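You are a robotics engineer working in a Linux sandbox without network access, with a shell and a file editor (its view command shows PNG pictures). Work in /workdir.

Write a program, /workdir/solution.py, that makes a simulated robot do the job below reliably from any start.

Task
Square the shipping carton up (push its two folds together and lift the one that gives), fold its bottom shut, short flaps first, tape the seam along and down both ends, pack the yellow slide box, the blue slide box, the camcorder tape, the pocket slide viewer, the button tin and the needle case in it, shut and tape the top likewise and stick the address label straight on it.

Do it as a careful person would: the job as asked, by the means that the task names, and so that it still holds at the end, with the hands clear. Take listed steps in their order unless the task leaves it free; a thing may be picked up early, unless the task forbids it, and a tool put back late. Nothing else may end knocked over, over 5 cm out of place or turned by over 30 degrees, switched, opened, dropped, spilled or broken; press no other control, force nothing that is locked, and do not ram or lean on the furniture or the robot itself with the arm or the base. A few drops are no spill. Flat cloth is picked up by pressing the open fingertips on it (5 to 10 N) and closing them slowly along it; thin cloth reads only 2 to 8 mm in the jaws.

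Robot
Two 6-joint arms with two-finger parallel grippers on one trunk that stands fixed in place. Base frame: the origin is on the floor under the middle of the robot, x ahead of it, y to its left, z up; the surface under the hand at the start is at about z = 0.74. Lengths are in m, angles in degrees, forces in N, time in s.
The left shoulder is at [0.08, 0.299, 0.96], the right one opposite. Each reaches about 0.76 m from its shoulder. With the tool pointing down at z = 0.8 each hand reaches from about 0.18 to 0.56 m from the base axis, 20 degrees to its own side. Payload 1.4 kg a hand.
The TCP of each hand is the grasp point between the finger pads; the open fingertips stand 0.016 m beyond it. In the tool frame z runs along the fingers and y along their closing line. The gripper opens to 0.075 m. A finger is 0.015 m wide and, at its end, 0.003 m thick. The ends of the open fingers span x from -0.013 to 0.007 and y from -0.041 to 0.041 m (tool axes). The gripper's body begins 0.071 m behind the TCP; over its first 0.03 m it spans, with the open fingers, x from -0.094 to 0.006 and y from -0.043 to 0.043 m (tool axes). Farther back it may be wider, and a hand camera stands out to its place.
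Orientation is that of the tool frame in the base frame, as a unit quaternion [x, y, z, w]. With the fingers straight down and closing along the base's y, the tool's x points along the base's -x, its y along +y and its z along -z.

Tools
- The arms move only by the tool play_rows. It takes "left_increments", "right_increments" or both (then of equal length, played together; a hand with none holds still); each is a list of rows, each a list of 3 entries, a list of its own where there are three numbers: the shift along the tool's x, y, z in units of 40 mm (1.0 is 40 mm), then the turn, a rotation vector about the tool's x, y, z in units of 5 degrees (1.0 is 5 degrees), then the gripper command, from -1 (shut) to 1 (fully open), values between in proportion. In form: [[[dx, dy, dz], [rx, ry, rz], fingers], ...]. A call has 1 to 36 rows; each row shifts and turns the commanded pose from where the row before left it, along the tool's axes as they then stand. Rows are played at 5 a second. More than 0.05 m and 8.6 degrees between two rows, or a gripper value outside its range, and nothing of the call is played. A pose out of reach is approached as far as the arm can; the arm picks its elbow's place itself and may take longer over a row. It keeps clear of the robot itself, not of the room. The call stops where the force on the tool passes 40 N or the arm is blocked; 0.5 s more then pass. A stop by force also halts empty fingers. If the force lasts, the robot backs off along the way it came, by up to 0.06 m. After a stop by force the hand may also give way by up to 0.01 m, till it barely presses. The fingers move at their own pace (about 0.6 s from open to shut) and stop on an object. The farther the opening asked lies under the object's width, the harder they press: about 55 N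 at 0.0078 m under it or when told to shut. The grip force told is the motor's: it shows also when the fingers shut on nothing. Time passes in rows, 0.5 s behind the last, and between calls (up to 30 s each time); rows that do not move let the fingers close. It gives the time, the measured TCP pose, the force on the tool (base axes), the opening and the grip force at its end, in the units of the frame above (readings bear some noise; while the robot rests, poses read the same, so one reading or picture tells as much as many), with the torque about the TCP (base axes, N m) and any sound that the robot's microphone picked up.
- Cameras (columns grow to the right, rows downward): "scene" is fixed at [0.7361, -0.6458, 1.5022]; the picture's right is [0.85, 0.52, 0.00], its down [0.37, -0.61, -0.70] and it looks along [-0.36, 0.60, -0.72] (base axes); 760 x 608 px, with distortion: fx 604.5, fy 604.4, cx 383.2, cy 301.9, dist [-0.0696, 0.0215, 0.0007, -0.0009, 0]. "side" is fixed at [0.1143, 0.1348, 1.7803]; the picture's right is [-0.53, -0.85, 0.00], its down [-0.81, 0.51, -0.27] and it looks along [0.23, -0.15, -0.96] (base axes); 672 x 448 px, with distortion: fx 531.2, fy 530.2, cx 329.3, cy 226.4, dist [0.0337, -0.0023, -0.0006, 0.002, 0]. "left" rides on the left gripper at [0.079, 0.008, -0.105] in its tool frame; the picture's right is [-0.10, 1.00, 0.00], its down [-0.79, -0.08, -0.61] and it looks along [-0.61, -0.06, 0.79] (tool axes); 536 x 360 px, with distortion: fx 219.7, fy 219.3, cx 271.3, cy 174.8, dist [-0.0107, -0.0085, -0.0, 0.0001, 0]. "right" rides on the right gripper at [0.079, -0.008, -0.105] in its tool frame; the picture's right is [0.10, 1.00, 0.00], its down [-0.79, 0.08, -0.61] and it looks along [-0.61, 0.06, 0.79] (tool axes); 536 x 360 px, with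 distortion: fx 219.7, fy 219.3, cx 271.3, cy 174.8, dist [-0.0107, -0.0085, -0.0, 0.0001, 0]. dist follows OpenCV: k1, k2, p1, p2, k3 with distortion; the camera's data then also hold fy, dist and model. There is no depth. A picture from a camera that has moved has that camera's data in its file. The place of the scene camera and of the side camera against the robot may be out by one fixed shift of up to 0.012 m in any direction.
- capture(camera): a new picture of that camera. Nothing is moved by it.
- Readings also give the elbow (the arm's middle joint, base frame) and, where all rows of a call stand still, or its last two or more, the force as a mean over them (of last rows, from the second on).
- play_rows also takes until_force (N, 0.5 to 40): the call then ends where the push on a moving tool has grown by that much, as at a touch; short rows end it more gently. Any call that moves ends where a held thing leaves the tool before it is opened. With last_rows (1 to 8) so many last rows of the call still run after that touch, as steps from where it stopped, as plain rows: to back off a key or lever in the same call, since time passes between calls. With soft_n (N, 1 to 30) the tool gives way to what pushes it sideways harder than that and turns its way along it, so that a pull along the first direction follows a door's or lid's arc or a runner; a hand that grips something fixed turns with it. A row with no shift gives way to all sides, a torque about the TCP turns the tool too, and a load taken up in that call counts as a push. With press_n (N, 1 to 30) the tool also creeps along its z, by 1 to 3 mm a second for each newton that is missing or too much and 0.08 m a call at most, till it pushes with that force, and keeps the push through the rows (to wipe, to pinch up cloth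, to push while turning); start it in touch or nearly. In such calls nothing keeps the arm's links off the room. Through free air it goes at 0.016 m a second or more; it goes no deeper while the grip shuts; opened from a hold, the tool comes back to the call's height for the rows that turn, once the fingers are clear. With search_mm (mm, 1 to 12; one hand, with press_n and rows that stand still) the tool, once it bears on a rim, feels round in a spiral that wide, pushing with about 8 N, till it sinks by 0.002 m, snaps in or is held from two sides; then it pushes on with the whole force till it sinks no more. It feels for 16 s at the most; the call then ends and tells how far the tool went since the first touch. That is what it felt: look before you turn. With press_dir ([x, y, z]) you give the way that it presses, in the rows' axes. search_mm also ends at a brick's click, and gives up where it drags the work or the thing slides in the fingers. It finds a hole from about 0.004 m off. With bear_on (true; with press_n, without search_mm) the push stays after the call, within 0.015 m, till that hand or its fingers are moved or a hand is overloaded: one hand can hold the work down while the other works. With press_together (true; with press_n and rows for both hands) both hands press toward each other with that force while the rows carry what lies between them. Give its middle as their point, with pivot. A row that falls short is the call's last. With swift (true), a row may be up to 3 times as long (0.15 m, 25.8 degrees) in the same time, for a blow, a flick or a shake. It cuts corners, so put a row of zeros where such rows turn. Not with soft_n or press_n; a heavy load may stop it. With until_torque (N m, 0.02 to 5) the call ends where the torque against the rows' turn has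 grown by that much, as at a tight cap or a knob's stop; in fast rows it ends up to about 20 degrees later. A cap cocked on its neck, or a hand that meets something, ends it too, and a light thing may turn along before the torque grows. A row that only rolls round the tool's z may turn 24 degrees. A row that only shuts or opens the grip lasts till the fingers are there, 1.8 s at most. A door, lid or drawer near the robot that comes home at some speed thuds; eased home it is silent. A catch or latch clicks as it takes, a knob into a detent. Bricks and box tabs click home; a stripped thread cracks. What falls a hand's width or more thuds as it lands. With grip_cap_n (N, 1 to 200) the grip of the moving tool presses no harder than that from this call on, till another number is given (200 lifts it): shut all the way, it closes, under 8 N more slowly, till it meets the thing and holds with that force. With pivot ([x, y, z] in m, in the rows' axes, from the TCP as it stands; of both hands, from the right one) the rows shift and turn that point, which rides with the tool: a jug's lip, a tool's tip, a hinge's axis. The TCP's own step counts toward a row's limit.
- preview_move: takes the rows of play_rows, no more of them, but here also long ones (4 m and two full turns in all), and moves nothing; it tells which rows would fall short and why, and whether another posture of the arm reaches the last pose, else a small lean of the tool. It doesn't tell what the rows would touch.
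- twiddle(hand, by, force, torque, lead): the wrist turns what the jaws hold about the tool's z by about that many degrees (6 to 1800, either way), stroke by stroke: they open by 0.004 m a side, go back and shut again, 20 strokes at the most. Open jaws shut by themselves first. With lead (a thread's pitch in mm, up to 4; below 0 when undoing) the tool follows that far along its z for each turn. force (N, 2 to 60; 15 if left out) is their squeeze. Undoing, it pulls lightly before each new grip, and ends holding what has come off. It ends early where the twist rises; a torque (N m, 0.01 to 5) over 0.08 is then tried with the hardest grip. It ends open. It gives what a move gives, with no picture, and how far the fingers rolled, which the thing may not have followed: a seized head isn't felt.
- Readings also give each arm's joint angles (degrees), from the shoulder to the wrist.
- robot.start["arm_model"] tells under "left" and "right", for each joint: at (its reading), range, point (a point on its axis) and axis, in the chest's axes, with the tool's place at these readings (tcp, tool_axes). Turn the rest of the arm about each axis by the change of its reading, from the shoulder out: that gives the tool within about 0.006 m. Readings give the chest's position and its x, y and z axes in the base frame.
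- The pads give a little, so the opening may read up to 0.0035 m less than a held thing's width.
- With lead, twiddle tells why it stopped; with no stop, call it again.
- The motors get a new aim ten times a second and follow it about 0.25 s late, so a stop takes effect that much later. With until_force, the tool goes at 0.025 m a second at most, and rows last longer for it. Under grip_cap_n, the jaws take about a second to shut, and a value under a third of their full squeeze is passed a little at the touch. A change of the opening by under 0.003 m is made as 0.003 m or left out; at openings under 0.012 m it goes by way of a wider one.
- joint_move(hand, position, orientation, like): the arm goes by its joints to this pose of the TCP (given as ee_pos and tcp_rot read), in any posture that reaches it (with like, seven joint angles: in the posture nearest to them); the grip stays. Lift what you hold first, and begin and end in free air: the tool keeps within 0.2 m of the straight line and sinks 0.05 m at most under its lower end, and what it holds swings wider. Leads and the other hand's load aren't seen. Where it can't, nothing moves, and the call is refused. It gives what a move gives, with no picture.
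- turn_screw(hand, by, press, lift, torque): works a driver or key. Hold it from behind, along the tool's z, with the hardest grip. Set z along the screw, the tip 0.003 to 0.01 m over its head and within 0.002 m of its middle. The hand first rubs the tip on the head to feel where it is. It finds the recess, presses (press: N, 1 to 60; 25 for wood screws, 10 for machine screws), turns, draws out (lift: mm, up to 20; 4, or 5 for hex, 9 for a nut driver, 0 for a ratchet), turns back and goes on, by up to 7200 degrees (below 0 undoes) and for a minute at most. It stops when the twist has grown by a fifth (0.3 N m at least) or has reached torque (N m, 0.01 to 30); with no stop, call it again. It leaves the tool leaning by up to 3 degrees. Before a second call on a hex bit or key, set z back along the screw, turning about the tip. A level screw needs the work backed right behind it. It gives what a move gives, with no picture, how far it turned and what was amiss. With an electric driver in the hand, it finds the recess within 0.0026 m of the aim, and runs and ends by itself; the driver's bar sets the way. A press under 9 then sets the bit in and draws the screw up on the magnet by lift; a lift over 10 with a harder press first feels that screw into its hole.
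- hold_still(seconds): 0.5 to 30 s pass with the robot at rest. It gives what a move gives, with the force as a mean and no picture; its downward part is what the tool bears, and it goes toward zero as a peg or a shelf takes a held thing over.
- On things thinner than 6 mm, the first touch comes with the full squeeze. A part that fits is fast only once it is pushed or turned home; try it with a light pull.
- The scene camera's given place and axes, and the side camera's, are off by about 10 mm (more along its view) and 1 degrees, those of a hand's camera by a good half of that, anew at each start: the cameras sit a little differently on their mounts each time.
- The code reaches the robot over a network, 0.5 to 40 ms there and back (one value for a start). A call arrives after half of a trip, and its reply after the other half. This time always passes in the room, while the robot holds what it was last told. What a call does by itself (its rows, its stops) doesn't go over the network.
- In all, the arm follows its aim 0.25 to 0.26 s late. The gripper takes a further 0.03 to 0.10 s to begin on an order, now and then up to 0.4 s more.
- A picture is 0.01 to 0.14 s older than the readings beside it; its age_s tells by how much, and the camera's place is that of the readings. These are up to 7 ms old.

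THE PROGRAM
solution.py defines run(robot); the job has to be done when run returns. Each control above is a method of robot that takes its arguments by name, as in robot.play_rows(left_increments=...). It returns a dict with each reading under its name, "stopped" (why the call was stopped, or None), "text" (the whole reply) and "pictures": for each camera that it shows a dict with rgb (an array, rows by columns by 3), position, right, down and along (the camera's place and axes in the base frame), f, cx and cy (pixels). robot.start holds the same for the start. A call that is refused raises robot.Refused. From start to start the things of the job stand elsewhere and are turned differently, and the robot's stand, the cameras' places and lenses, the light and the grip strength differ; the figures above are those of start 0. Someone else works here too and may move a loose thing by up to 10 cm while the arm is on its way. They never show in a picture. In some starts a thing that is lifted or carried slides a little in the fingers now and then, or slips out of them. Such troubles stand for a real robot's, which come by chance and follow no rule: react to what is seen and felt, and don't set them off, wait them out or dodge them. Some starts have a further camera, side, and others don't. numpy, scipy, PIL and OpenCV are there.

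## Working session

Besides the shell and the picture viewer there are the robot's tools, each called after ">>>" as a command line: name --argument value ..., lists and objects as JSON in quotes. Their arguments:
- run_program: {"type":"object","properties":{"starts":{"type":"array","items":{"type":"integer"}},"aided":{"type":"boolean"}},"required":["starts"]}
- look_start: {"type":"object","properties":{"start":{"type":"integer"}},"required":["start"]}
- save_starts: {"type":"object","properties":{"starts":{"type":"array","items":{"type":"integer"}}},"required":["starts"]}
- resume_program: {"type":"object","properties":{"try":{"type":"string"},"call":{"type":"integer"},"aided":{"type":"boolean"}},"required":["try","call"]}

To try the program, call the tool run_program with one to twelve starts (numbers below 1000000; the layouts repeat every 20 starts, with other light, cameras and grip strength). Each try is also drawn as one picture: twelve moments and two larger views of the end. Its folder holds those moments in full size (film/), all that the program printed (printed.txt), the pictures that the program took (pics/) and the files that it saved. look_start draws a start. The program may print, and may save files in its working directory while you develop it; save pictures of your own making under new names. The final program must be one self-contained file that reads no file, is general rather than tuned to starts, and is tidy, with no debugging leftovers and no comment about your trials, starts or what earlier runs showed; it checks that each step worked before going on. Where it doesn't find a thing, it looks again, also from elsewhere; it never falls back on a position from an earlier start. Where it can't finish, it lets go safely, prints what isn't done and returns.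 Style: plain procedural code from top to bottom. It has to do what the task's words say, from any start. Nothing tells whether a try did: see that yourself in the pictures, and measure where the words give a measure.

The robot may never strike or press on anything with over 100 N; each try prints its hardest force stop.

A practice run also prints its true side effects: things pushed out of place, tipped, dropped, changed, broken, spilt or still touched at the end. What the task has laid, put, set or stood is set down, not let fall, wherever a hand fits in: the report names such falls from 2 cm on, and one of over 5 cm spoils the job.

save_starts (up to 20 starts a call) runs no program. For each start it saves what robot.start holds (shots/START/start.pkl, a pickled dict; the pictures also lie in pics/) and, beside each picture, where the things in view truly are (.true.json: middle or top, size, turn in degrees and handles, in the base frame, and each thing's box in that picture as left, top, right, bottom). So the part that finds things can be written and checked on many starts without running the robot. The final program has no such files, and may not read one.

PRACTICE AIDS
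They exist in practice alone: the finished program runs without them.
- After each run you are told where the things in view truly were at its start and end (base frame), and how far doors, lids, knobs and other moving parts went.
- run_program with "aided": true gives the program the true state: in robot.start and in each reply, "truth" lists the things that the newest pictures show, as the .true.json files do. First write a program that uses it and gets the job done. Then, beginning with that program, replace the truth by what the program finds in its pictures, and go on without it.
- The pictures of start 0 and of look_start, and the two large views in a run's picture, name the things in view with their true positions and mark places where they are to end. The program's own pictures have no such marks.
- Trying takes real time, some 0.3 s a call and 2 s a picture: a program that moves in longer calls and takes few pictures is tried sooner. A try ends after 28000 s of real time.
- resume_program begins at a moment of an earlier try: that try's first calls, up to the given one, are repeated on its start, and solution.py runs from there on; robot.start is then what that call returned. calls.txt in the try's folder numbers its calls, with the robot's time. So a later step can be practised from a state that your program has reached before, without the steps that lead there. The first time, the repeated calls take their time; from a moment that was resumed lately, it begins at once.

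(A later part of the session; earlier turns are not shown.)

```bash
cd /workdir && cat src/see.py src/aid.py src/dbg.py exp/j1.py tools/mk.py tools/sv.py tools/rep.py tools/lib.py; cat exp/e10.py
```

```text
# ---------------------------------------------------------------- cameras

def given_place(picture):
    u, _, v = np.linalg.svd(np.array([picture['right'], picture['down'], picture['along']], float).T)
    return frame(picture['position'], u @ v)


def look(camera):
    """A new picture, with the camera's true place under 'T'."""
    picture = dict(S['robot'].capture(camera=camera)['pictures'][camera], name=camera)
    picture['T'] = S['fixed'].get(camera, given_place(picture))
    if camera in HANDS:
        picture['q'] = link_angles(camera)
        if camera not in S['mount']:
            S['mount'][camera] = inverse(reading(S['reply'], camera)) @ picture['T']
        picture['T'] = pose(camera) @ S['mount'][camera]
    return picture


def lens(picture):
    K = np.array([[picture['f'], 0, picture['cx']], [0, picture.get('fy', picture['f']), picture['cy']], [0, 0, 1]])
    return K, np.array(picture.get('dist', np.zeros(5)), float)


def project(picture, points):
    K, (k1, k2, p1, p2, k3) = lens(picture)
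    c = apply(inverse(picture['T']), points)
    depth = np.maximum(c[..., 2], 1e-3)
    x, y = c[..., 0] / depth, c[..., 1] / depth
    r = np.minimum(x * x + y * y, 10)
    s = 1 + k1 * r + k2 * r * r + k3 * r ** 3
    u = (x * s + 2 * p1 * x * y + p2 * (r + 2 * x * x)) * K[0, 0] + K[0, 2]
    v = (y * s + p1 * (r + 2 * y * y) + 2 * p2 * x * y) * K[1, 1] + K[1, 2]
    unseen = (c[..., 2] < 0.01) | (r > 1.5 * (K[0, 2] ** 2 + K[1, 2] ** 2) / K[0, 0] ** 2)
    return np.where(unseen[..., None], -99.0, np.stack([u, v], -1))


def bearings(picture, pixels):
    n = cv2.undistortPoints(np.asarray(pixels, float).reshape(-1, 1, 2), *lens(picture)).reshape(-1, 2)
    rays = np.c_[n, np.ones(len(n))]
    return rays / np.linalg.norm(rays, axis=1, keepdims=True)


def on_plane(picture, pixels, height):
    rays, eye = bearings(picture, pixels) @ picture['T'][:3, :3].T, picture['T'][:3, 3]
    return eye + rays * ((height - eye[2]) / np.minimum(rays[:, 2:], -1e-3))


def grid(x0, x1, y0, y1, z, step):
    x, y = np.meshgrid(np.arange(x1, x0, -step), np.arange(y1, y0, -step), indexing='ij')
    return np.stack([x, y, np.full(x.shape, z)], -1)


def sample(picture, points, image=None):
    return cv2.remap(picture['rgb'] if image is None else image, project(picture, points).astype(np.float32),
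                     None, cv2.INTER_LINEAR)


def features(picture, mask):
    """SIFT points of the picture itself and of the table as seen from above."""
    sift = cv2.SIFT_create(nfeatures=600, contrastThreshold=0.015, edgeThreshold=8, enable_precise_upscale=True)
    grey = cv2.cvtColor(picture['rgb'], cv2.COLOR_RGB2GRAY)
    plan = grid(0.1, 0.7, -0.75, 0.65, 0.755, 0.0016)
    seen = cv2.erode(sample(picture, plan, mask), np.ones((13, 13), np.uint8))
    pixels, marks = [np.zeros((0, 2))], [np.zeros((0, 128), np.float32)]
    for flat, image, allowed in ((False, grey, mask), (True, sample(picture, plan, grey), seen)):
        points, found = sift.detectAndCompute(image, allowed)
        small = [p.size < 14 for p in points]
        if any(small):
            uv = np.array([p.pt for p in points])[small]
            if flat:
                uv = project(picture, plan[0, 0] - 0.0016 * np.c_[uv[:, 1], uv[:, 0], np.zeros(len(uv))])
            pixels.append(uv)
            marks.append(found[small])
    pixels, marks = np.vstack(pixels), np.vstack(marks)
    return pixels, bearings(picture, pixels), np.sqrt(marks / marks.sum(1, keepdims=True))


def matches(first, second, A, B):
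    """Bearings of the points that two pictures, taken at about A and B, have in common."""
    alike = first[2] @ second[2].T
    j = alike.argmax(1)
    best = alike.max(1)
    i = np.nonzero((best > 0.92) & (alike.max(0)[j] == best))[0]
    j = j[i]
    same = abs(second[0][j][:, None] - second[0]).sum(2) < 4
    clear = 1 - best[i] < 0.7 * (1 - np.where(same, 0, alike[i]).max(1, initial=0))
    a, b = first[1][i[clear]], second[1][j[clear]]
    ra, rb, base = a @ A[:3, :3].T, b @ B[:3, :3].T, unit(B[:3, 3] - A[:3, 3])
    normal = np.cross(base, ra)
    likely = (abs((normal * rb).sum(1)) < 0.22 * np.linalg.norm(normal, axis=1)) & (ra @ base > rb @ base - 0.2)
    a, b = a[likely], b[likely]
    if len(a) >= 14:
        good = cv2.findEssentialMat(a[:, :2] / a[:, 2:], b[:, :2] / b[:, 2:], np.eye(3), cv2.RANSAC, 0.99, 0.0045)[1]
        if good is not None and np.count_nonzero(good) >= 12:
            return a[good.ravel() > 0], b[good.ravel() > 0]
    return a[:0], b[:0]


def epipolar(places, I, J, a, b, focal):
    """Pixels by which matched bearings miss each other."""
    ra, rb = np.einsum('nij,nj->ni', places[I, :3, :3], a), np.einsum('nij,nj->ni', places[J, :3, :3], b)
    base = places[J, :3, 3] - places[I, :3, 3]
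    ca, cb = np.cross(base, ra), np.cross(base, rb)
    return (ra * cb).sum(1) / np.sqrt((cb * cb).sum(1) / focal[I] ** 2 + (ca * ca).sum(1) / focal[J] ** 2)


def finger_marks(pictures):
    """Mask of what the open hand leaves free in its own pictures, and the pixels of its two tips."""
    light = np.percentile([p['rgb'][..., 0] for p in pictures], 65, axis=0).astype(np.float32)
    dark, bright = np.percentile(light[120:200, 170:370], [4, 70])
    _, labels = cv2.connectedComponents((light < (dark + bright) / 2).astype(np.uint8))
    hand = labels == np.bincount(labels[260:][labels[260:] > 0]).argmax()
    tips = []
    for left in (150, 268):
        v, u = np.nonzero(hand[:, left:left + 118])
        top, column = v.min() - 5, int(u[v < v.min() + 2].mean()) + left - 7
        patch = cv2.resize(light[top:top + 14, column:column + 15], None, fx=4, fy=4, interpolation=cv2.INTER_CUBIC)
        v, u = np.nonzero(patch < np.percentile(patch, [4, 70]).mean())
        tips.append([(u[v < v.min() + 8].mean() + 0.5) / 4 - 0.5 + column, v.min() / 4 - 0.5 + top])
    hand[285:, 100:440] = True
    return cv2.erode((~hand).astype(np.uint8) * 255, np.ones((11, 11), np.uint8)), np.array(tips)


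def calibrate(pictures):
    """Fit the encoders' offsets and the cameras' true places to pictures of the resting table."""
    fixed = [p['name'] for p in pictures if p['name'] not in HANDS]
    own = {h: [p for p in pictures if p['name'] == h] for h in HANDS}
    marks = {h: finger_marks(own[h]) for h in HANDS}
    S['free'] = {h: marks[h][0] for h in HANDS}
    found = [features(p, S['free'].get(p['name'], np.full(p['rgb'].shape[:2], 255, np.uint8))) for p in pictures]
    pairs = [(i, j, *matches(found[i], found[j], pictures[i]['T'], pictures[j]['T']))
             for i in range(len(pictures)) for j in range(i)]
    I, J = (np.concatenate([np.full(len(p[2]), p[k]) for p in pairs]) for k in (0, 1))
    a, b = (np.vstack([p[k] for p in pairs]) for k in (2, 3))
    focal = np.array([p['f'] for p in pictures])
    spread = np.array([2, 1, 1, 3, 3, 4, 0.005, 0.005, 0.01, 0.5, 0.5, 0.5] * 2
                      + [0.015, 0.015, 0.02, 1, 1, 1] * len(fixed))

    def nudged(T, by):
        return T @ frame(by[:3], turn(by[3:6], 1))

    def unpack(x):
        x = x * spread
        return ({h: x[12 * k:12 * k + 6] for k, h in enumerate(HANDS)},
                {h: nudged(S['mount'][h], x[12 * k + 6:]) for k, h in enumerate(HANDS)},
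                {p['name']: nudged(p['T'], x[24 + 6 * fixed.index(p['name']):]) for p in pictures if p['name'] in fixed})

    def misses(x):
        offset, mount, stands = unpack(x)
        places = np.array([stands[p['name']] if p['name'] in fixed else
                           forward(p['name'], p['q'] + offset[p['name']]) @ mount[p['name']] for p in pictures])
        tips = [project(dict(own[h][0], T=mount[h]), [[0.0047, -0.0395, 0.016], [0.0047, 0.0395, 0.016]])
                - marks[h][1] for h in HANDS]
        return np.r_[epipolar(places, I, J, a, b, focal), np.ravel(tips)]

    x = np.zeros(len(spread))
    for scale in (40, 20, 10, 5, 3, 2, 1.5, 1.5, 1.5):
        miss = misses(x)
        weight = np.r_[np.full(len(I), 0.35), np.full(8, 2.0)] / np.sqrt(1 + (miss / scale) ** 2) ** 1.5
        slopes = np.array([(misses(x + 1e-3 * e) - miss) / 1e-3 for e in np.eye(len(x))]) * weight
        x -= np.linalg.solve(slopes @ slopes.T + np.eye(len(x)), slopes @ (miss * weight) + x)
    miss = misses(x)
    S['offset'], S['mount'], S['fixed'] = unpack(x)
    for h in HANDS:
        S['goal'][h] = pose(h)
    return np.count_nonzero(abs(miss) < 1), np.median(abs(miss)), miss[-8:]


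# Tool place (y toward the hand's own side), heading, lean and roll of the calibration views.
SURVEY = ((0.30, 0.22, 0.99, -10, 5, 50), (0.33, 0.33, 0.93, 0, -12, 0), (0.45, 0.25, 0.98, -60, 25, 0),
          (0.44, 0.05, 0.94, -80, 10, -40), (0.40, -0.05, 1.08, -45, 35, -50), (0.33, -0.08, 0.93, -50, 10, 10),
          (0.33, 0.02, 0.96, 30, 25, 0), (0.28, 0.10, 0.95, -40, -8, -30), (0.28, 0.30, 0.98, -50, 35, -40),
          (0.36, 0.27, 0.95, 60, 8, -10), (0.27, 0.33, 1.0, 0, 0, -20))


def survey():
    pictures = []
    move(PARK)
    for hand in HANDS:
        s = SIDE[hand]
        for x, y, z, yaw, lean, roll in SURVEY:
            go(hand, frame([x, s * y, z], aim(s * yaw, lean, s * roll)), wait=2)
            pictures.append(look(hand))
        go(hand, PARK[hand], wait=2)
        pictures.append(look(hand))
    return pictures + [look(name) for name in S['robot'].start['pictures'] if name not in HANDS]
def sight(name,cams,**kw):
    cams=['scene',*cams]+(['side'] if 'side' in S['fixed'] else [])
    T=snap(name,cams); pickle.dump({k:S.get(k) for k in('carton','skew','gun','gun hold','free')}|kw,open(f'prior_{NSNAP[0]-1:02d}.pkl','wb')); return T
def find_flat(*cams):
    T=sight('flat',cams); c=T.get('shipping carton') or S['truth0']['shipping carton']
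    return placed(*c['centre'][:2],0,c['yaw']+90)
def find_carton(folds,*cams):
    T=sight('carton',cams,folds=folds); F=frame([0,0,0],turn(X,180*S['turned']))
    C,th=true_carton(T,S['carton']@F,90+S['skew']); C=C@F
    print('    moved',((C[:3,3]-S['carton'][:3,3])*1000).round(),round(heading(C)-heading(S['carton']),1))
    set_carton(frame([*C[:2,3],S['carton'][2,3]],turn(Z,heading(C)-heading(S['carton']))@S['carton'][:3,:3]),HIGH+FLAP*np.cos(np.radians(min(folds.get(n,0) for n in HINGES))))
    S['skew']=0 if S['turned'] else th-90
def find_gun(*cams):
    g=sight('gun',cams).get('red tape gun')
    if g: print('    gun',g['centre'],g['yaw'],g['tilt'],'was',S['gun'][:3,3]); S['gun']=placed(*g['centre'][:2],0.778,g['yaw'])
    S['solids']['gun']=S['gun'],(0.154,0.063,0.029)
    return S['gun']
def find_gun_in_hand():
    T=sight('inhand',['right']); S['H']=S['gun hold']
    if 'red tape gun' in T: true_H(T); hold_gun(S['H'])

import pickle,base64,zlib,time
np.set_printoptions(precision=3,suppress=True,linewidth=200)
class Counter:
    def __init__(s,robot,n): s.r=robot; s.n=n; s.start=robot.start; s.Refused=robot.Refused; s.truth={}
    def __getattr__(s,k):
        def f(**a):
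            out=getattr(s.r,k)(**a); s.n+=1
            if out.get('stopped'): print('  STOP',s.n,out['stopped'][:200])
            for line in out['text'].split('\n'):
                if any(w in line for w in ('sound','short','heard','note')): print('  TXT',s.n,line[:200])
            if k=='capture':
                for t in out.get('truth',[]): s.truth[t['name']]=t
            return out
        return f
def check(name):
    pickle.dump(({k:v for k,v in S.items() if k!='robot'},S['robot'].n),open(f'ck_{name}.pkl','wb'))
    print('CHECK',name,S['robot'].n,'t',S['reply']['t'])
NSNAP=[0]
def snap(name,cams=('scene','side'),say=True):
    S['robot'].truth={}; out=[]
    for c in cams:
        p=look(c); cv2.imwrite(f'snap_{NSNAP[0]:02d}_{name}_{c}.png',p['rgb'][...,::-1]); out.append(p)
    T=S['robot'].truth
    pickle.dump((out,T,{h:pose(h) for h in HANDS},{k:v for k,v in S['reply'].items() if k not in('pictures','truth')}),open(f'snap_{NSNAP[0]:02d}_{name}.pkl','wb'))
    if say:
        c=T.get('shipping carton',{})
        print(NSNAP[0],name,c.get('centre'),c.get('yaw'),c.get('tilt'),' '.join(''.join(w[0] for w in n.split()[2:])+'=%d'%t['now'] for n,t in T.items() if 'now' in t))
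    NSNAP[0]+=1
    return T
def tell(*hands):
    for h in hands:
        P=pose(h); G=S['goal'][h]
        print('   ',h,P[:3,3],'err',((P[:3,3]-G[:3,3])*1000).round(1),rotvec(P[:3,:3]@G[:3,:3].T).round(1),'F',S['reply'][h+'_ft_force'],'w',width(h))
def start(robot):
    if STATE is None:
        begin(Counter(robot,0)); S['truth0']={t['name']:t for t in robot.start.get('truth',[])}
        return None
    st,n=pickle.loads(zlib.decompress(base64.b64decode(STATE)))
    begin(robot); S.update(st); S['robot']=Counter(robot,n)
    S.setdefault('push',{h:np.zeros(3) for h in HANDS})
    S.setdefault('load',{h:(np.zeros(3),np.zeros(3)) for h in HANDS})
    return STAGE
def force(h,at=None):
    at=S['contact'][h] if at is None else at
    q=joints_for(h,reading(S['reply'],h)); T,P,A=chain(h,q+S['offset'][h])
    tau=np.radians(joints_for(h,S['command'][h])-q-give(h,q,*S['load'][h]))*STIFFNESS
    J=np.cross(A,apply(T,at)-P); w=1/(np.radians(FRICTION)*STIFFNESS)
    return np.linalg.lstsq(J*w[:,None],tau*w,rcond=None)[0].round(1)
def tf(*hands):
    print('     ',*[f"{h[0]} {apply(pose(h),S['contact'][h])} e{((apply(pose(h),S['contact'][h])-apply(S['goal'][h],S['contact'][h]))*1000).round().astype(int)} f{force(h)}" for h in hands])
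def part(T,n):
    t=T.get('shipping carton '+n); return None if t is None else np.array(t['centre'])
def parts(T):
    print('     ',' '.join(''.join(w[0] for w in n.split()[2:])+str(t['centre']) for n,t in T.items() if 'now' in t))
def model_parts(th,flap):
    c,s=np.cos(np.radians(th)),np.sin(np.radians(th)); out={}
    walls={'front':(vec(-.075*c,-.075*s,0),Y,.048),'back':(vec(.075*c,.075*s,0),-Y,.048),'right':(vec(.11,0,0),vec(-s,c,0),.044),'left':(vec(-.11,0,0),vec(s,-c,0),.044)}
    for n,(p,inw,h) in walls.items():
        out[n+' wall']=p
        for e,sg in(('bottom',1),('top',-1)):
            a=np.radians(flap.get(f'{n} {e} flap',0)); out[f'{n} {e} flap']=p+sg*Z*(h+.0375*np.cos(a))+inw*.0375*np.sin(a)
    return out
def true_carton(T,guess,th=90):
    obs={n[16:]:np.array(t['centre']) for n,t in T.items() if n.startswith('shipping carton ') and 'now' in t}
    if 'shipping carton' in T: obs['front wall']=np.array(T['shipping carton']['centre'])
    fl={n[16:]:t['now'] for n,t in T.items() if 'now' in t}
    th=fl.get('left wall',fl.get('right wall',180-fl.get('back wall',180-th))); M=model_parts(th,fl)
    def un(x): return frame(guess[:3,3]+x[:3],turn(x[3:],57.3)@guess[:3,:3])
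    r=least_squares(lambda x:np.r_[np.ravel([apply(un(x),M[n])-p for n,p in obs.items()]),x*1e-3],np.zeros(6)); C=un(r.x)
    print('    carton',C[:3,3],'x',C[:3,0],'z',C[:3,2],'head %.1f th %.0f res %.4f'%(np.degrees(np.arctan2(C[1,0],C[0,0])),th,abs(r.fun).max()))
    return C,th
FL={'left':(vec(-.11,0,.044),X),'right':(vec(.11,0,.044),-X),'front':(vec(0,-.075,.048),Y),'back':(vec(0,.075,.048),-Y)}
def spot(C,f,a,out=0.004,r=0.06,side=0):
    p,n=FL[f]; c,s=np.cos(np.radians(a)),np.sin(np.radians(a))
    return apply(C,p+r*(n*s+Z*c)+out*(-n*c+Z*s)+side*np.cross(Z,n))
def normal(C,f,a): return C[:3,:3]@(FL[f][1]*np.cos(np.radians(a))-Z*np.sin(np.radians(a)))
def gun(C,x,z,b,y=0):
    R=turn(Y,b)@turn(X,90); return C@frame(vec(x,y,z)-R@ROLLER,R)@S['H']
def gs(name,cams=('scene','side')):
    T=snap(name,cams); g=T.get('red tape gun',{}); G=pose('right')@inverse(S['H']); C=S['C'][0]
    print('   gun',None if not g else ((np.array(g['centre'])-G[:3,3])*1000).round(),'roller',(apply(inverse(C)@G,ROLLER)*1000).round(),'ax',(C[:3,:3].T@G[:3,2]).round(2),'F',(C[:3,:3].T@force('right',apply(inverse(S['H']),ROLLER))).round(1),[n for n in T if 'tape' in n and n not in('red tape gun','camcorder tape')])
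    return T
def load(w): S['load']['right']=(vec(0,0,w),apply(inverse(S['H']),[0.02,0,0]))
def true_H(T):
    g=T['red tape gun']; G=pose('right')@inverse(S['H']); a=unit(G[:3,:3]@vec(-0.094,-0.0176,0)); b=unit(np.array(g['handles'][0])-g['centre']); k=np.cross(a,b)
    G=frame(g['centre'],turn(k,57.3)@G[:3,:3]); S['H']=inverse(G)@pose('right'); print('   H',S['H'][:3,3],'turned',(k*57.3).round(1),g['yaw'],g['tilt'],angle_of(G[1,2],G[0,2]))
def note(name,*cams):
    if cams: snap(name,cams)
    else: print(name)
    print('     ',*[f"{h[0]} {apply(pose(h),S['contact'][h])} e{((apply(pose(h),S['contact'][h])-apply(S['goal'][h],S['contact'][h]))*1000).round().astype(int)} f{force(h).round().astype(int)} w{width(h)*1000:.1f}" for h in HANDS])
def mark(name): check(name+('%d'%(S['carton'][2,3]<0.85)))
def rolled(step):
    C=S['carton']; print('   roll',np.round(step,3),(apply(inverse(C)@pose('right'),S['contact']['right'])*1000).round(),(C[:3,:3].T@force('right')).round(1))
def s_cal():
    pics=survey(); pickle.dump((pics,S['mount']),open('survey.pkl','wb')); print(calibrate(pics))
def s_open():
    flat=find_flat(); cx,cy=flat[:2,3]; S['turned']=0; S['skew']=-15
    S['gun']=S['gun home']=placed(cx+0.041,cy-0.357,0.778,5); S['solids']['gun']=S['gun'],(0.154,0.063,0.029)
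    S['solids']['feeder']=(frame([cx+0.125,cy-0.5,0.785]),(0.078,0.05,0.04)); S['solids']['wall']=(frame([0.3,cy+0.65,1]),(1,0.1,1))
    S['bay']=float(np.clip(-0.065,cy-0.225,cy-0.015)); y=S['bay']-0.315
    S['gun aside']=placed(0.255,y,0.778,angle_of(y+0.255,0.2)+98)
    lift_fold(flat)
def s_tube():
    set_carton(push_folds(find_flat('left','right'))); find_carton({},'left','right')
def s_stood():
    stand_up(placed(0.35,max(S['bay'],S['gun home'][1,3]+0.24),ON_FLAPS,-62))
def s_aside():
    shift_gun(S['gun aside']); find_carton({},'left','right')
def s_folded(): fold_flaps(ON_FLAPS,S['bay']-0.01)
def s_taped(): tape_seam()
def s_lying(): turn_over(); S['turned']=1; find_carton({},'left','right')
def s_upright(): stand_up(placed(0.335,S['bay'],ON_BOTTOM,-60)); find_carton({},'left')
def run(robot):
    st=start(robot); names=[n[2:] for n in globals() if n.startswith('s_')]
    for k in('solids','carried'): S.setdefault(k,{})
    for n in names[names.index(st)+1 if st else 0:names.index(LAST)+1]:
        globals()['s_'+n](); check(n)
import sys,pickle,base64,zlib,os,glob
parts=[p for p in ['kin','arm','see','model','find','job','dbg','aid'] if os.path.exists(f'src/{p}.py')]
s=''.join(open(f'src/{p}.py').read() for p in parts)
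s+=f"LAST={os.environ.get('LAST')!r}\n"
if len(sys.argv)>2:
    d=glob.glob(f'runs/{sys.argv[2]}*')[0]
    raw=open(f'{d}/ck_{sys.argv[3]}.pkl','rb').read(); st,n=pickle.loads(raw)
    st['reply']={k:v for k,v in st['reply'].items() if k!='pictures'}
    s+=f"STATE={base64.b64encode(zlib.compress(pickle.dumps((st,n))))!r}\nSTAGE={sys.argv[3]!r}\n"; print('resume',d,n)
else: s+="STATE=None\n"
s+=open(sys.argv[1]).read()
open('solution.py','w').write(s); compile(s,'solution.py','exec')
# sv.py run pattern [cols width] [cx cy cz r]: montage of snaps, cropped about a point
exec(open('/workdir/tools/lib.py').read())
r,pat=sys.argv[1:3]; cols=int(sys.argv[3]); w=int(sys.argv[4]); ims=[];labs=[]
fs=sorted(sum([glob.glob(f'{rd(r)}/snap_{q}.png') for q in pat.split(',')],[]))
for f in fs:
    base,cam=f[:-4].rsplit('_',1); p=[q for q in pickle.load(open(base+'.pkl','rb'))[0] if q['name']==cam][0]
    im=p['rgb'][...,::-1].copy()
    if cam in HANDS: im=cv2.resize(cv2.rotate(im,cv2.ROTATE_180)[:,28:508],(w,w*3//4),interpolation=cv2.INTER_CUBIC)
    elif len(sys.argv)>5:
        c=np.array(sys.argv[5:8],float); u=project(p,c); k=w/(2*float(sys.argv[8])*p['f']/np.linalg.norm(c-p['T'][:3,3]))
        im=cv2.warpAffine(im,np.array([[k,0,w/2-k*u[0]],[0,k,w*3/8-k*u[1]]]),(w,w*3//4),flags=cv2.INTER_CUBIC)
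    ims.append((255*(im/255.)**0.8).astype(np.uint8)); labs.append(os.path.basename(base)[5:])
montage(ims,'/workdir/v/m.png',cols,w,labs)
def rep(f,*pairs):
    p=f if '/' in f else f'/workdir/src/{f}.py'; s=open(p).read()
    for a,b in zip(pairs[::2],pairs[1::2]):
        assert s.count(a)==1,(s.count(a),a); s=s.replace(a,b)
    open(p,'w').write(s)
import sys,pickle,glob,os,json
sys.path.insert(0,'/workdir/tools')
from mont import montage
for _p in ['kin','arm','see','model','find','job']:
    if os.path.exists(f'/workdir/src/{_p}.py'): exec(compile(open(f'/workdir/src/{_p}.py').read(),_p+'.py','exec'))
np.set_printoptions(precision=3,suppress=True,linewidth=200)
def rd(r): return glob.glob(f'/workdir/runs/{r}*')[0]
def snaps(r,pat='*'): return [pickle.load(open(f,'rb')) for f in sorted(glob.glob(f'{rd(r)}/snap_{pat}.pkl'))]
def plan(p,x0,x1,y0,y1,z,step,tick=0.02,T=np.eye(4)):
    im=sample(p,apply(T,grid(x0,x1,y0,y1,z,step)))[...,::-1].copy()
    for x in np.arange(np.ceil(x0/tick)*tick,x1,tick):
        cv2.putText(im,'%d'%round(x*1000),(0,int((x1-x)/step)+4),0,0.4,(255,0,0),1)
        for y in np.arange(np.ceil(y0/tick)*tick,y1,tick):
            cv2.circle(im,(int(round((y1-y)/step)),int(round((x1-x)/step))),1,(255,255,0),-1)
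    for y in np.arange(np.ceil(y0/tick)*tick,y1,tick): cv2.putText(im,'%d'%round(y*1000),(int((y1-y)/step)-12,10),0,0.4,(255,0,0),1)
    return im
def survey_of(r):
    st,n=pickle.load(open(rd(r)+'/ck_cal.pkl','rb')); S.update(st)
    pics,_=pickle.load(open(rd(r)+'/survey.pkl','rb'))
    for p in pics: p['T']=S['fixed'][p['name']] if p['name'] in S['fixed'] else forward(p['name'],p['q']+S['offset'][p['name']])@S['mount'][p['name']]
    return pics
def tri(obs):
    H=np.zeros((3,3)); g=np.zeros(3)
    for p,uv in obs:
        r=p['T'][:3,:3]@bearings(p,uv)[0]; A=np.eye(3)-np.outer(r,r); H+=A; g+=A@p['T'][:3,3]
    return np.linalg.solve(H,g)
def cloud(pics):
    F=[features(p,S['free'].get(p['name'],np.full(p['rgb'].shape[:2],255,np.uint8))) for p in pics]; out=[]
    for i in range(len(pics)):
        for j in range(i):
            A,B=pics[i]['T'],pics[j]['T']; a,b=matches(F[i],F[j],A,B)
            if len(a)==0: continue
            ra,rb=a@A[:3,:3].T,b@B[:3,:3].T; d=B[:3,3]-A[:3,3]; c=(ra*rb).sum(1)
            s=(ra@d-c*(rb@d))/(1-c*c); t=(c*(ra@d)-rb@d)/(1-c*c); P=A[:3,3]+ra*s[:,None]; Q=B[:3,3]+rb*t[:,None]
            k=(c<0.96)&(np.linalg.norm(P-Q,axis=1)<0.002); out.append(np.c_[(P+Q)[k]/2,np.tile([i,j],(k.sum(),1))])
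    return np.vstack(out)
def truth_of(i):
    T={}
    for f in glob.glob(f'/workdir/shots/{i}/pics/*.true.json'):
        d=json.load(open(f))
        for t in (d if isinstance(d,list) else d['things']): T[t['name']]=t
    return T
S.setdefault('carried',{})
def run(robot):
    start(robot)
    cx,cy,_=S['truth0']['shipping carton']['centre']
    S['contact']={'left':vec(0.006,0.003,0.016),'right':vec(0,-0.0375,0.016)}; R='right'
    RL=turn(X,-25)@aim(0,-8)
    xr=cx+0.112; yl=cy-0.015
    def L(x,z): return tip([x,yl,z],RL,S['contact']['left'])
    def P(y,z,l): return tip([xr,y,z],turn(X,l)@aim(0,0),S['contact'][R])
    swing({'left':L(cx+0.135,0.79),'right':P(cy-0.263,0.82,11)},grip={'left':SHUT})
    move({'left':L(cx+0.130,0.761),'right':P(cy-0.263,0.756,11)},speed=0.08); settle(HANDS,0.001)
    move({'left':L(cx+0.116,0.7585),R:P(cy-0.259,0.753,17)},speed=0.02); settle(['left'],0.001)
    move({'left':L(cx+0.115,0.7535)},speed=0.02,push={'left':[-1,0,-16]},least=5); tf(*HANDS)
    snap('c',['left','right','scene'])
    check('pin')
    for a in (2,6,12,20,30,40,50,60):
        c,s=np.cos(np.radians(a)),np.sin(np.radians(a))
        move({R:P(cy-0.107-0.147*c,0.746+0.147*s,min(28,15+a)),'left':S['goal']['left']},speed=0.04,push={R:[0,5 if a<3 else 7,0],'left':[-1,-5,-16]},least=4); snap('lift%d'%a,['scene']); tf(*HANDS)
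    check('open')
    for a in (55,50,40,30,20):
        c,s=np.cos(np.radians(a)),np.sin(np.radians(a))
        move({R:P(cy-0.110-0.15*c,0.744+0.15*s,28)},speed=0.04,least=4); snap('back%d'%a,['scene']); tf(R)
    check('back')
```

```bash
cd /workdir && ls runs/057_start14 runs/057_start14/* | head -60; cat runs/057_start14/printed.txt | head -60; cat tools/dry.py
```

```text
runs/057_start14/calls.txt
runs/057_start14/film.png
runs/057_start14/printed.txt
runs/057_start14/prior_00.pkl
runs/057_start14/snap_00_flat.pkl
runs/057_start14/snap_00_flat_scene.png
runs/057_start14/snap_00_flat_side.png
runs/057_start14/snap_01_pin.pkl
runs/057_start14/snap_01_pin_left.png
runs/057_start14/snap_01_pin_right.png
runs/057_start14/snap_01_pin_scene.png
runs/057_start14/snap_02_lifted.pkl
runs/057_start14/snap_02_lifted_scene.png
runs/057_start14/solution.py

runs/057_start14:
calls.txt
film
film.png
pics
printed.txt
prior_00.pkl
snap_00_flat.pkl
snap_00_flat_scene.png
snap_00_flat_side.png
snap_01_pin.pkl
snap_01_pin_left.png
snap_01_pin_right.png
snap_01_pin_scene.png
snap_02_lifted.pkl
snap_02_lifted_scene.png
solution.py

runs/057_start14/film:
00_67s.png
01_67s.png
02_67s.png
03_72s.png
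04_78s.png
05_83s.png
06_83s.png
07_84s.png
08_90s.png
09_94s.png
10_94s.png
11_94s.png

runs/057_start14/pics:
063_side.json
063_side.png
064_scene.json
064_scene.png
065_side.json
065_side.png
082_left.json
082_left.png
083_right.json
083_right.png
084_scene.json
084_scene.png
0 flat [0.313, 0.042, 0.751] -90.0 0 rbf=0 rw=2 bbf=0 bw=178 rtf=0
layers 0.1183 -0.06 [0.433 0.03  0.749]
layers 0.1133 0.52 [0.425 0.032 0.751]
floor {'left': np.float64(0.7494455821515431), 'right': np.float64(0.7513239770318885)}
1 pin [0.302, 0.042, 0.751] -87.0 0 ftf=0 rtf=0 ltf=0 btf=0 rw=2
      l [0.426 0.031 0.749] e[ 1  4 -3] f[ -1  -1 -16] w0.0 r [ 0.422 -0.217  0.751] e[ 0 -1 -2] f[0 0 1] w74.8
2 lifted None None None ftf=0 ltf=0 btf=0 rtf=0 lw=2 bw=178 rw=2
      l [0.425 0.03  0.75 ] e[ 0  3 -3] f[ -1  -6 -16] w0.0 r [ 0.421 -0.108  0.882] e[-1 35  9] f[0 0 0] w75.2
Traceback (most recent call last):
  File "solution.py", line 1138, in run
    globals()['s_'+n](); check(n)
    ~~~~~~~~~~~~~~~~~^^
  File "solution.py", line 1123, in s_open
    lift_fold(flat)
    ~~~~~~~~~^^^^^^
  File "solution.py", line 711, in lift_fold
    assert force('right')[1] > 1.5  #D
           ^^^^^^^^^^^^^^^^^^^^^^^
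AssertionError
# dry.py layout [-v]: ideal robot, reports reach and clearance by line of job.py
exec(open('/workdir/tools/lib.py').read())
import traceback,time
LOG={}
class Fake:
    Refused=Exception
    def __init__(s): s.T={h:PARK[h].copy() for h in HANDS}; s.w={h:0.075 for h in HANDS}; s.t=0; s.n=0; s.start=s.reply()
    def reply(s):
        r={'stopped':None,'text':'heard: rip snap','t':s.t,'pictures':{}}
        for h in HANDS:
            q=joints_for(h,s.T[h])-FRICTION*S.get('way',{h:0})[h]; k=-SIDE[h]
            if 'push' in S: q=q-give(h,q,S['push'][h],S['contact'][h])-give(h,q,*S['load'][h])
            T=forward(h,q)
            r.update({h+'_ee_pos':T[:3,3],h+'_tcp_rot':Rot.from_matrix(T[:3,:3]).as_quat(),h+'_width':s.w[h],h+'_joint angles':[k*q[0],q[1],0,q[2]+90,q[3],90-k*q[4],k*q[5]]})
        return r
    def hold_still(s,seconds): s.t+=seconds; return s.reply()
    def play_rows(s,**a):
        fr=[f for f in traceback.extract_stack() if f.filename=='job.py']; key=STAGE+' '+'/'.join(str(f.lineno) for f in fr); s.n+=1
        hs=[h for h in HANDS if h+'_increments' in a]
        for i in range(len(a[hs[0]+'_increments'])):
            for h in hs:
                d,r,g=a[h+'_increments'][i]; s.T[h]=s.T[h]@frame(np.array(d)*0.04,turn(r,5)); s.w[h]=(g+1)*0.0375
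            s.t+=0.2; r=s.reply(); q={h:joints_of(r,h) for h in HANDS}; B={h:balls(h,q[h],s.w[h]) for h in HANDS}
            oth=[v for k,v in S['solids'].items() if k!='carton']
            v=[min(margin(h,s.T[h]) for h in hs),apart(*B.values())*1000,min(room(B[h],STAND[:2]) for h in hs)*1000,min(room(B[h],oth) for h in hs)*1000,min(room(B[h],[S['solids']['carton']]) for h in hs)*1000 if 'carton' in S['solids'] and any(f.name in('travel','swing') for f in traceback.extract_stack()) else 999]
            LOG[key]=np.minimum(LOG.get(key,v),v)
        s.t+=0.5; return s.reply()
def note(*a): pass
mark=rolled=check=note
def require(*a): pass
TR=truth_of(int(sys.argv[1]))
def find_flat(*c): return placed(*TR['shipping carton']['centre'][:2],0,0)
def find_carton(folds,*c):
    set_carton(S['carton'],HIGH+FLAP*np.cos(np.radians(min(folds.get(n,0) for n in HINGES))))
    if folds: S['skew']=0
def find_gun(*c): S['solids']['gun']=S['gun'],(0.154,0.063,0.029); return S['gun']
def find_gun_in_hand(): pass
def find_label(*c): return placed(*TR['shipping carton']['centre'][:2],0,0)@frame([0.107,-0.5,0.824])
def find_thing(n,*c):
    t=TR.get(n,{'centre':[0.23,TR['shipping carton']['centre'][1]+0.185,0.766],'yaw':-90}); return S['things'].get(n,placed(*t['centre'],t['yaw']))
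STAGE=''
src=open('/workdir/exp/j1.py').read(); exec(src[:src.index('def run(')])
begin(Fake())
for n in [n[2:] for n in list(globals()) if n.startswith('s_')][1:]:
    STAGE=n; t=time.time()
    try: globals()['s_'+n]()
    except Failed as e: print('FAILED',n,e,[f.lineno for f in traceback.extract_tb(e.__traceback__) if f.filename=='job.py']); break
print(sys.argv[1],'t %.0f calls %d'%(S['robot'].t,S['robot'].n),'[margin arms stand things carton]')
for k,v in LOG.items():
    if '-v' in sys.argv or np.any(v<[5,15,8,0,0]): print('  ',k,v.round().astype(int))
```

```bash
cd /workdir && python3 tools/sv.py 057 '01_pin_*,00_flat_scene' 2 700 0.42 0.03 0.75 0.08; cat runs/057_start14/calls.txt | tail -45 | cut -c1-200
```

```text
34 47.6 s play_rows
35 47.6 s capture
36 50.8 s play_rows
37 50.8 s capture
38 54.3 s play_rows
39 54.3 s capture
40 56.7 s play_rows
41 56.7 s capture
42 59.0 s play_rows
43 59.0 s capture
44 62.4 s play_rows
45 62.4 s capture
46 64.7 s play_rows
47 64.7 s capture
48 66.7 s play_rows
49 66.7 s capture
50 66.7 s capture
51 66.7 s capture
52 66.7 s capture
53 66.8 s capture
54 70.3 s play_rows
55 71.2 s play_rows
56 72.3 s play_rows
57 73.2 s play_rows
58 74.4 s play_rows
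59 75.3 s play_rows
60 76.4 s play_rows
61 77.8 s play_rows
62 80.4 s play_rows
63 81.3 s play_rows
64 82.0 s play_rows
65 83.1 s play_rows
66 84.2 s play_rows
67 84.2 s capture
68 84.2 s capture
69 84.2 s capture
70 85.4 s play_rows
71 86.5 s play_rows
72 87.7 s play_rows
73 88.8 s play_rows
74 89.9 s play_rows
75 91.3 s play_rows
76 92.4 s play_rows
77 93.5 s play_rows
78 93.5 s capture
```

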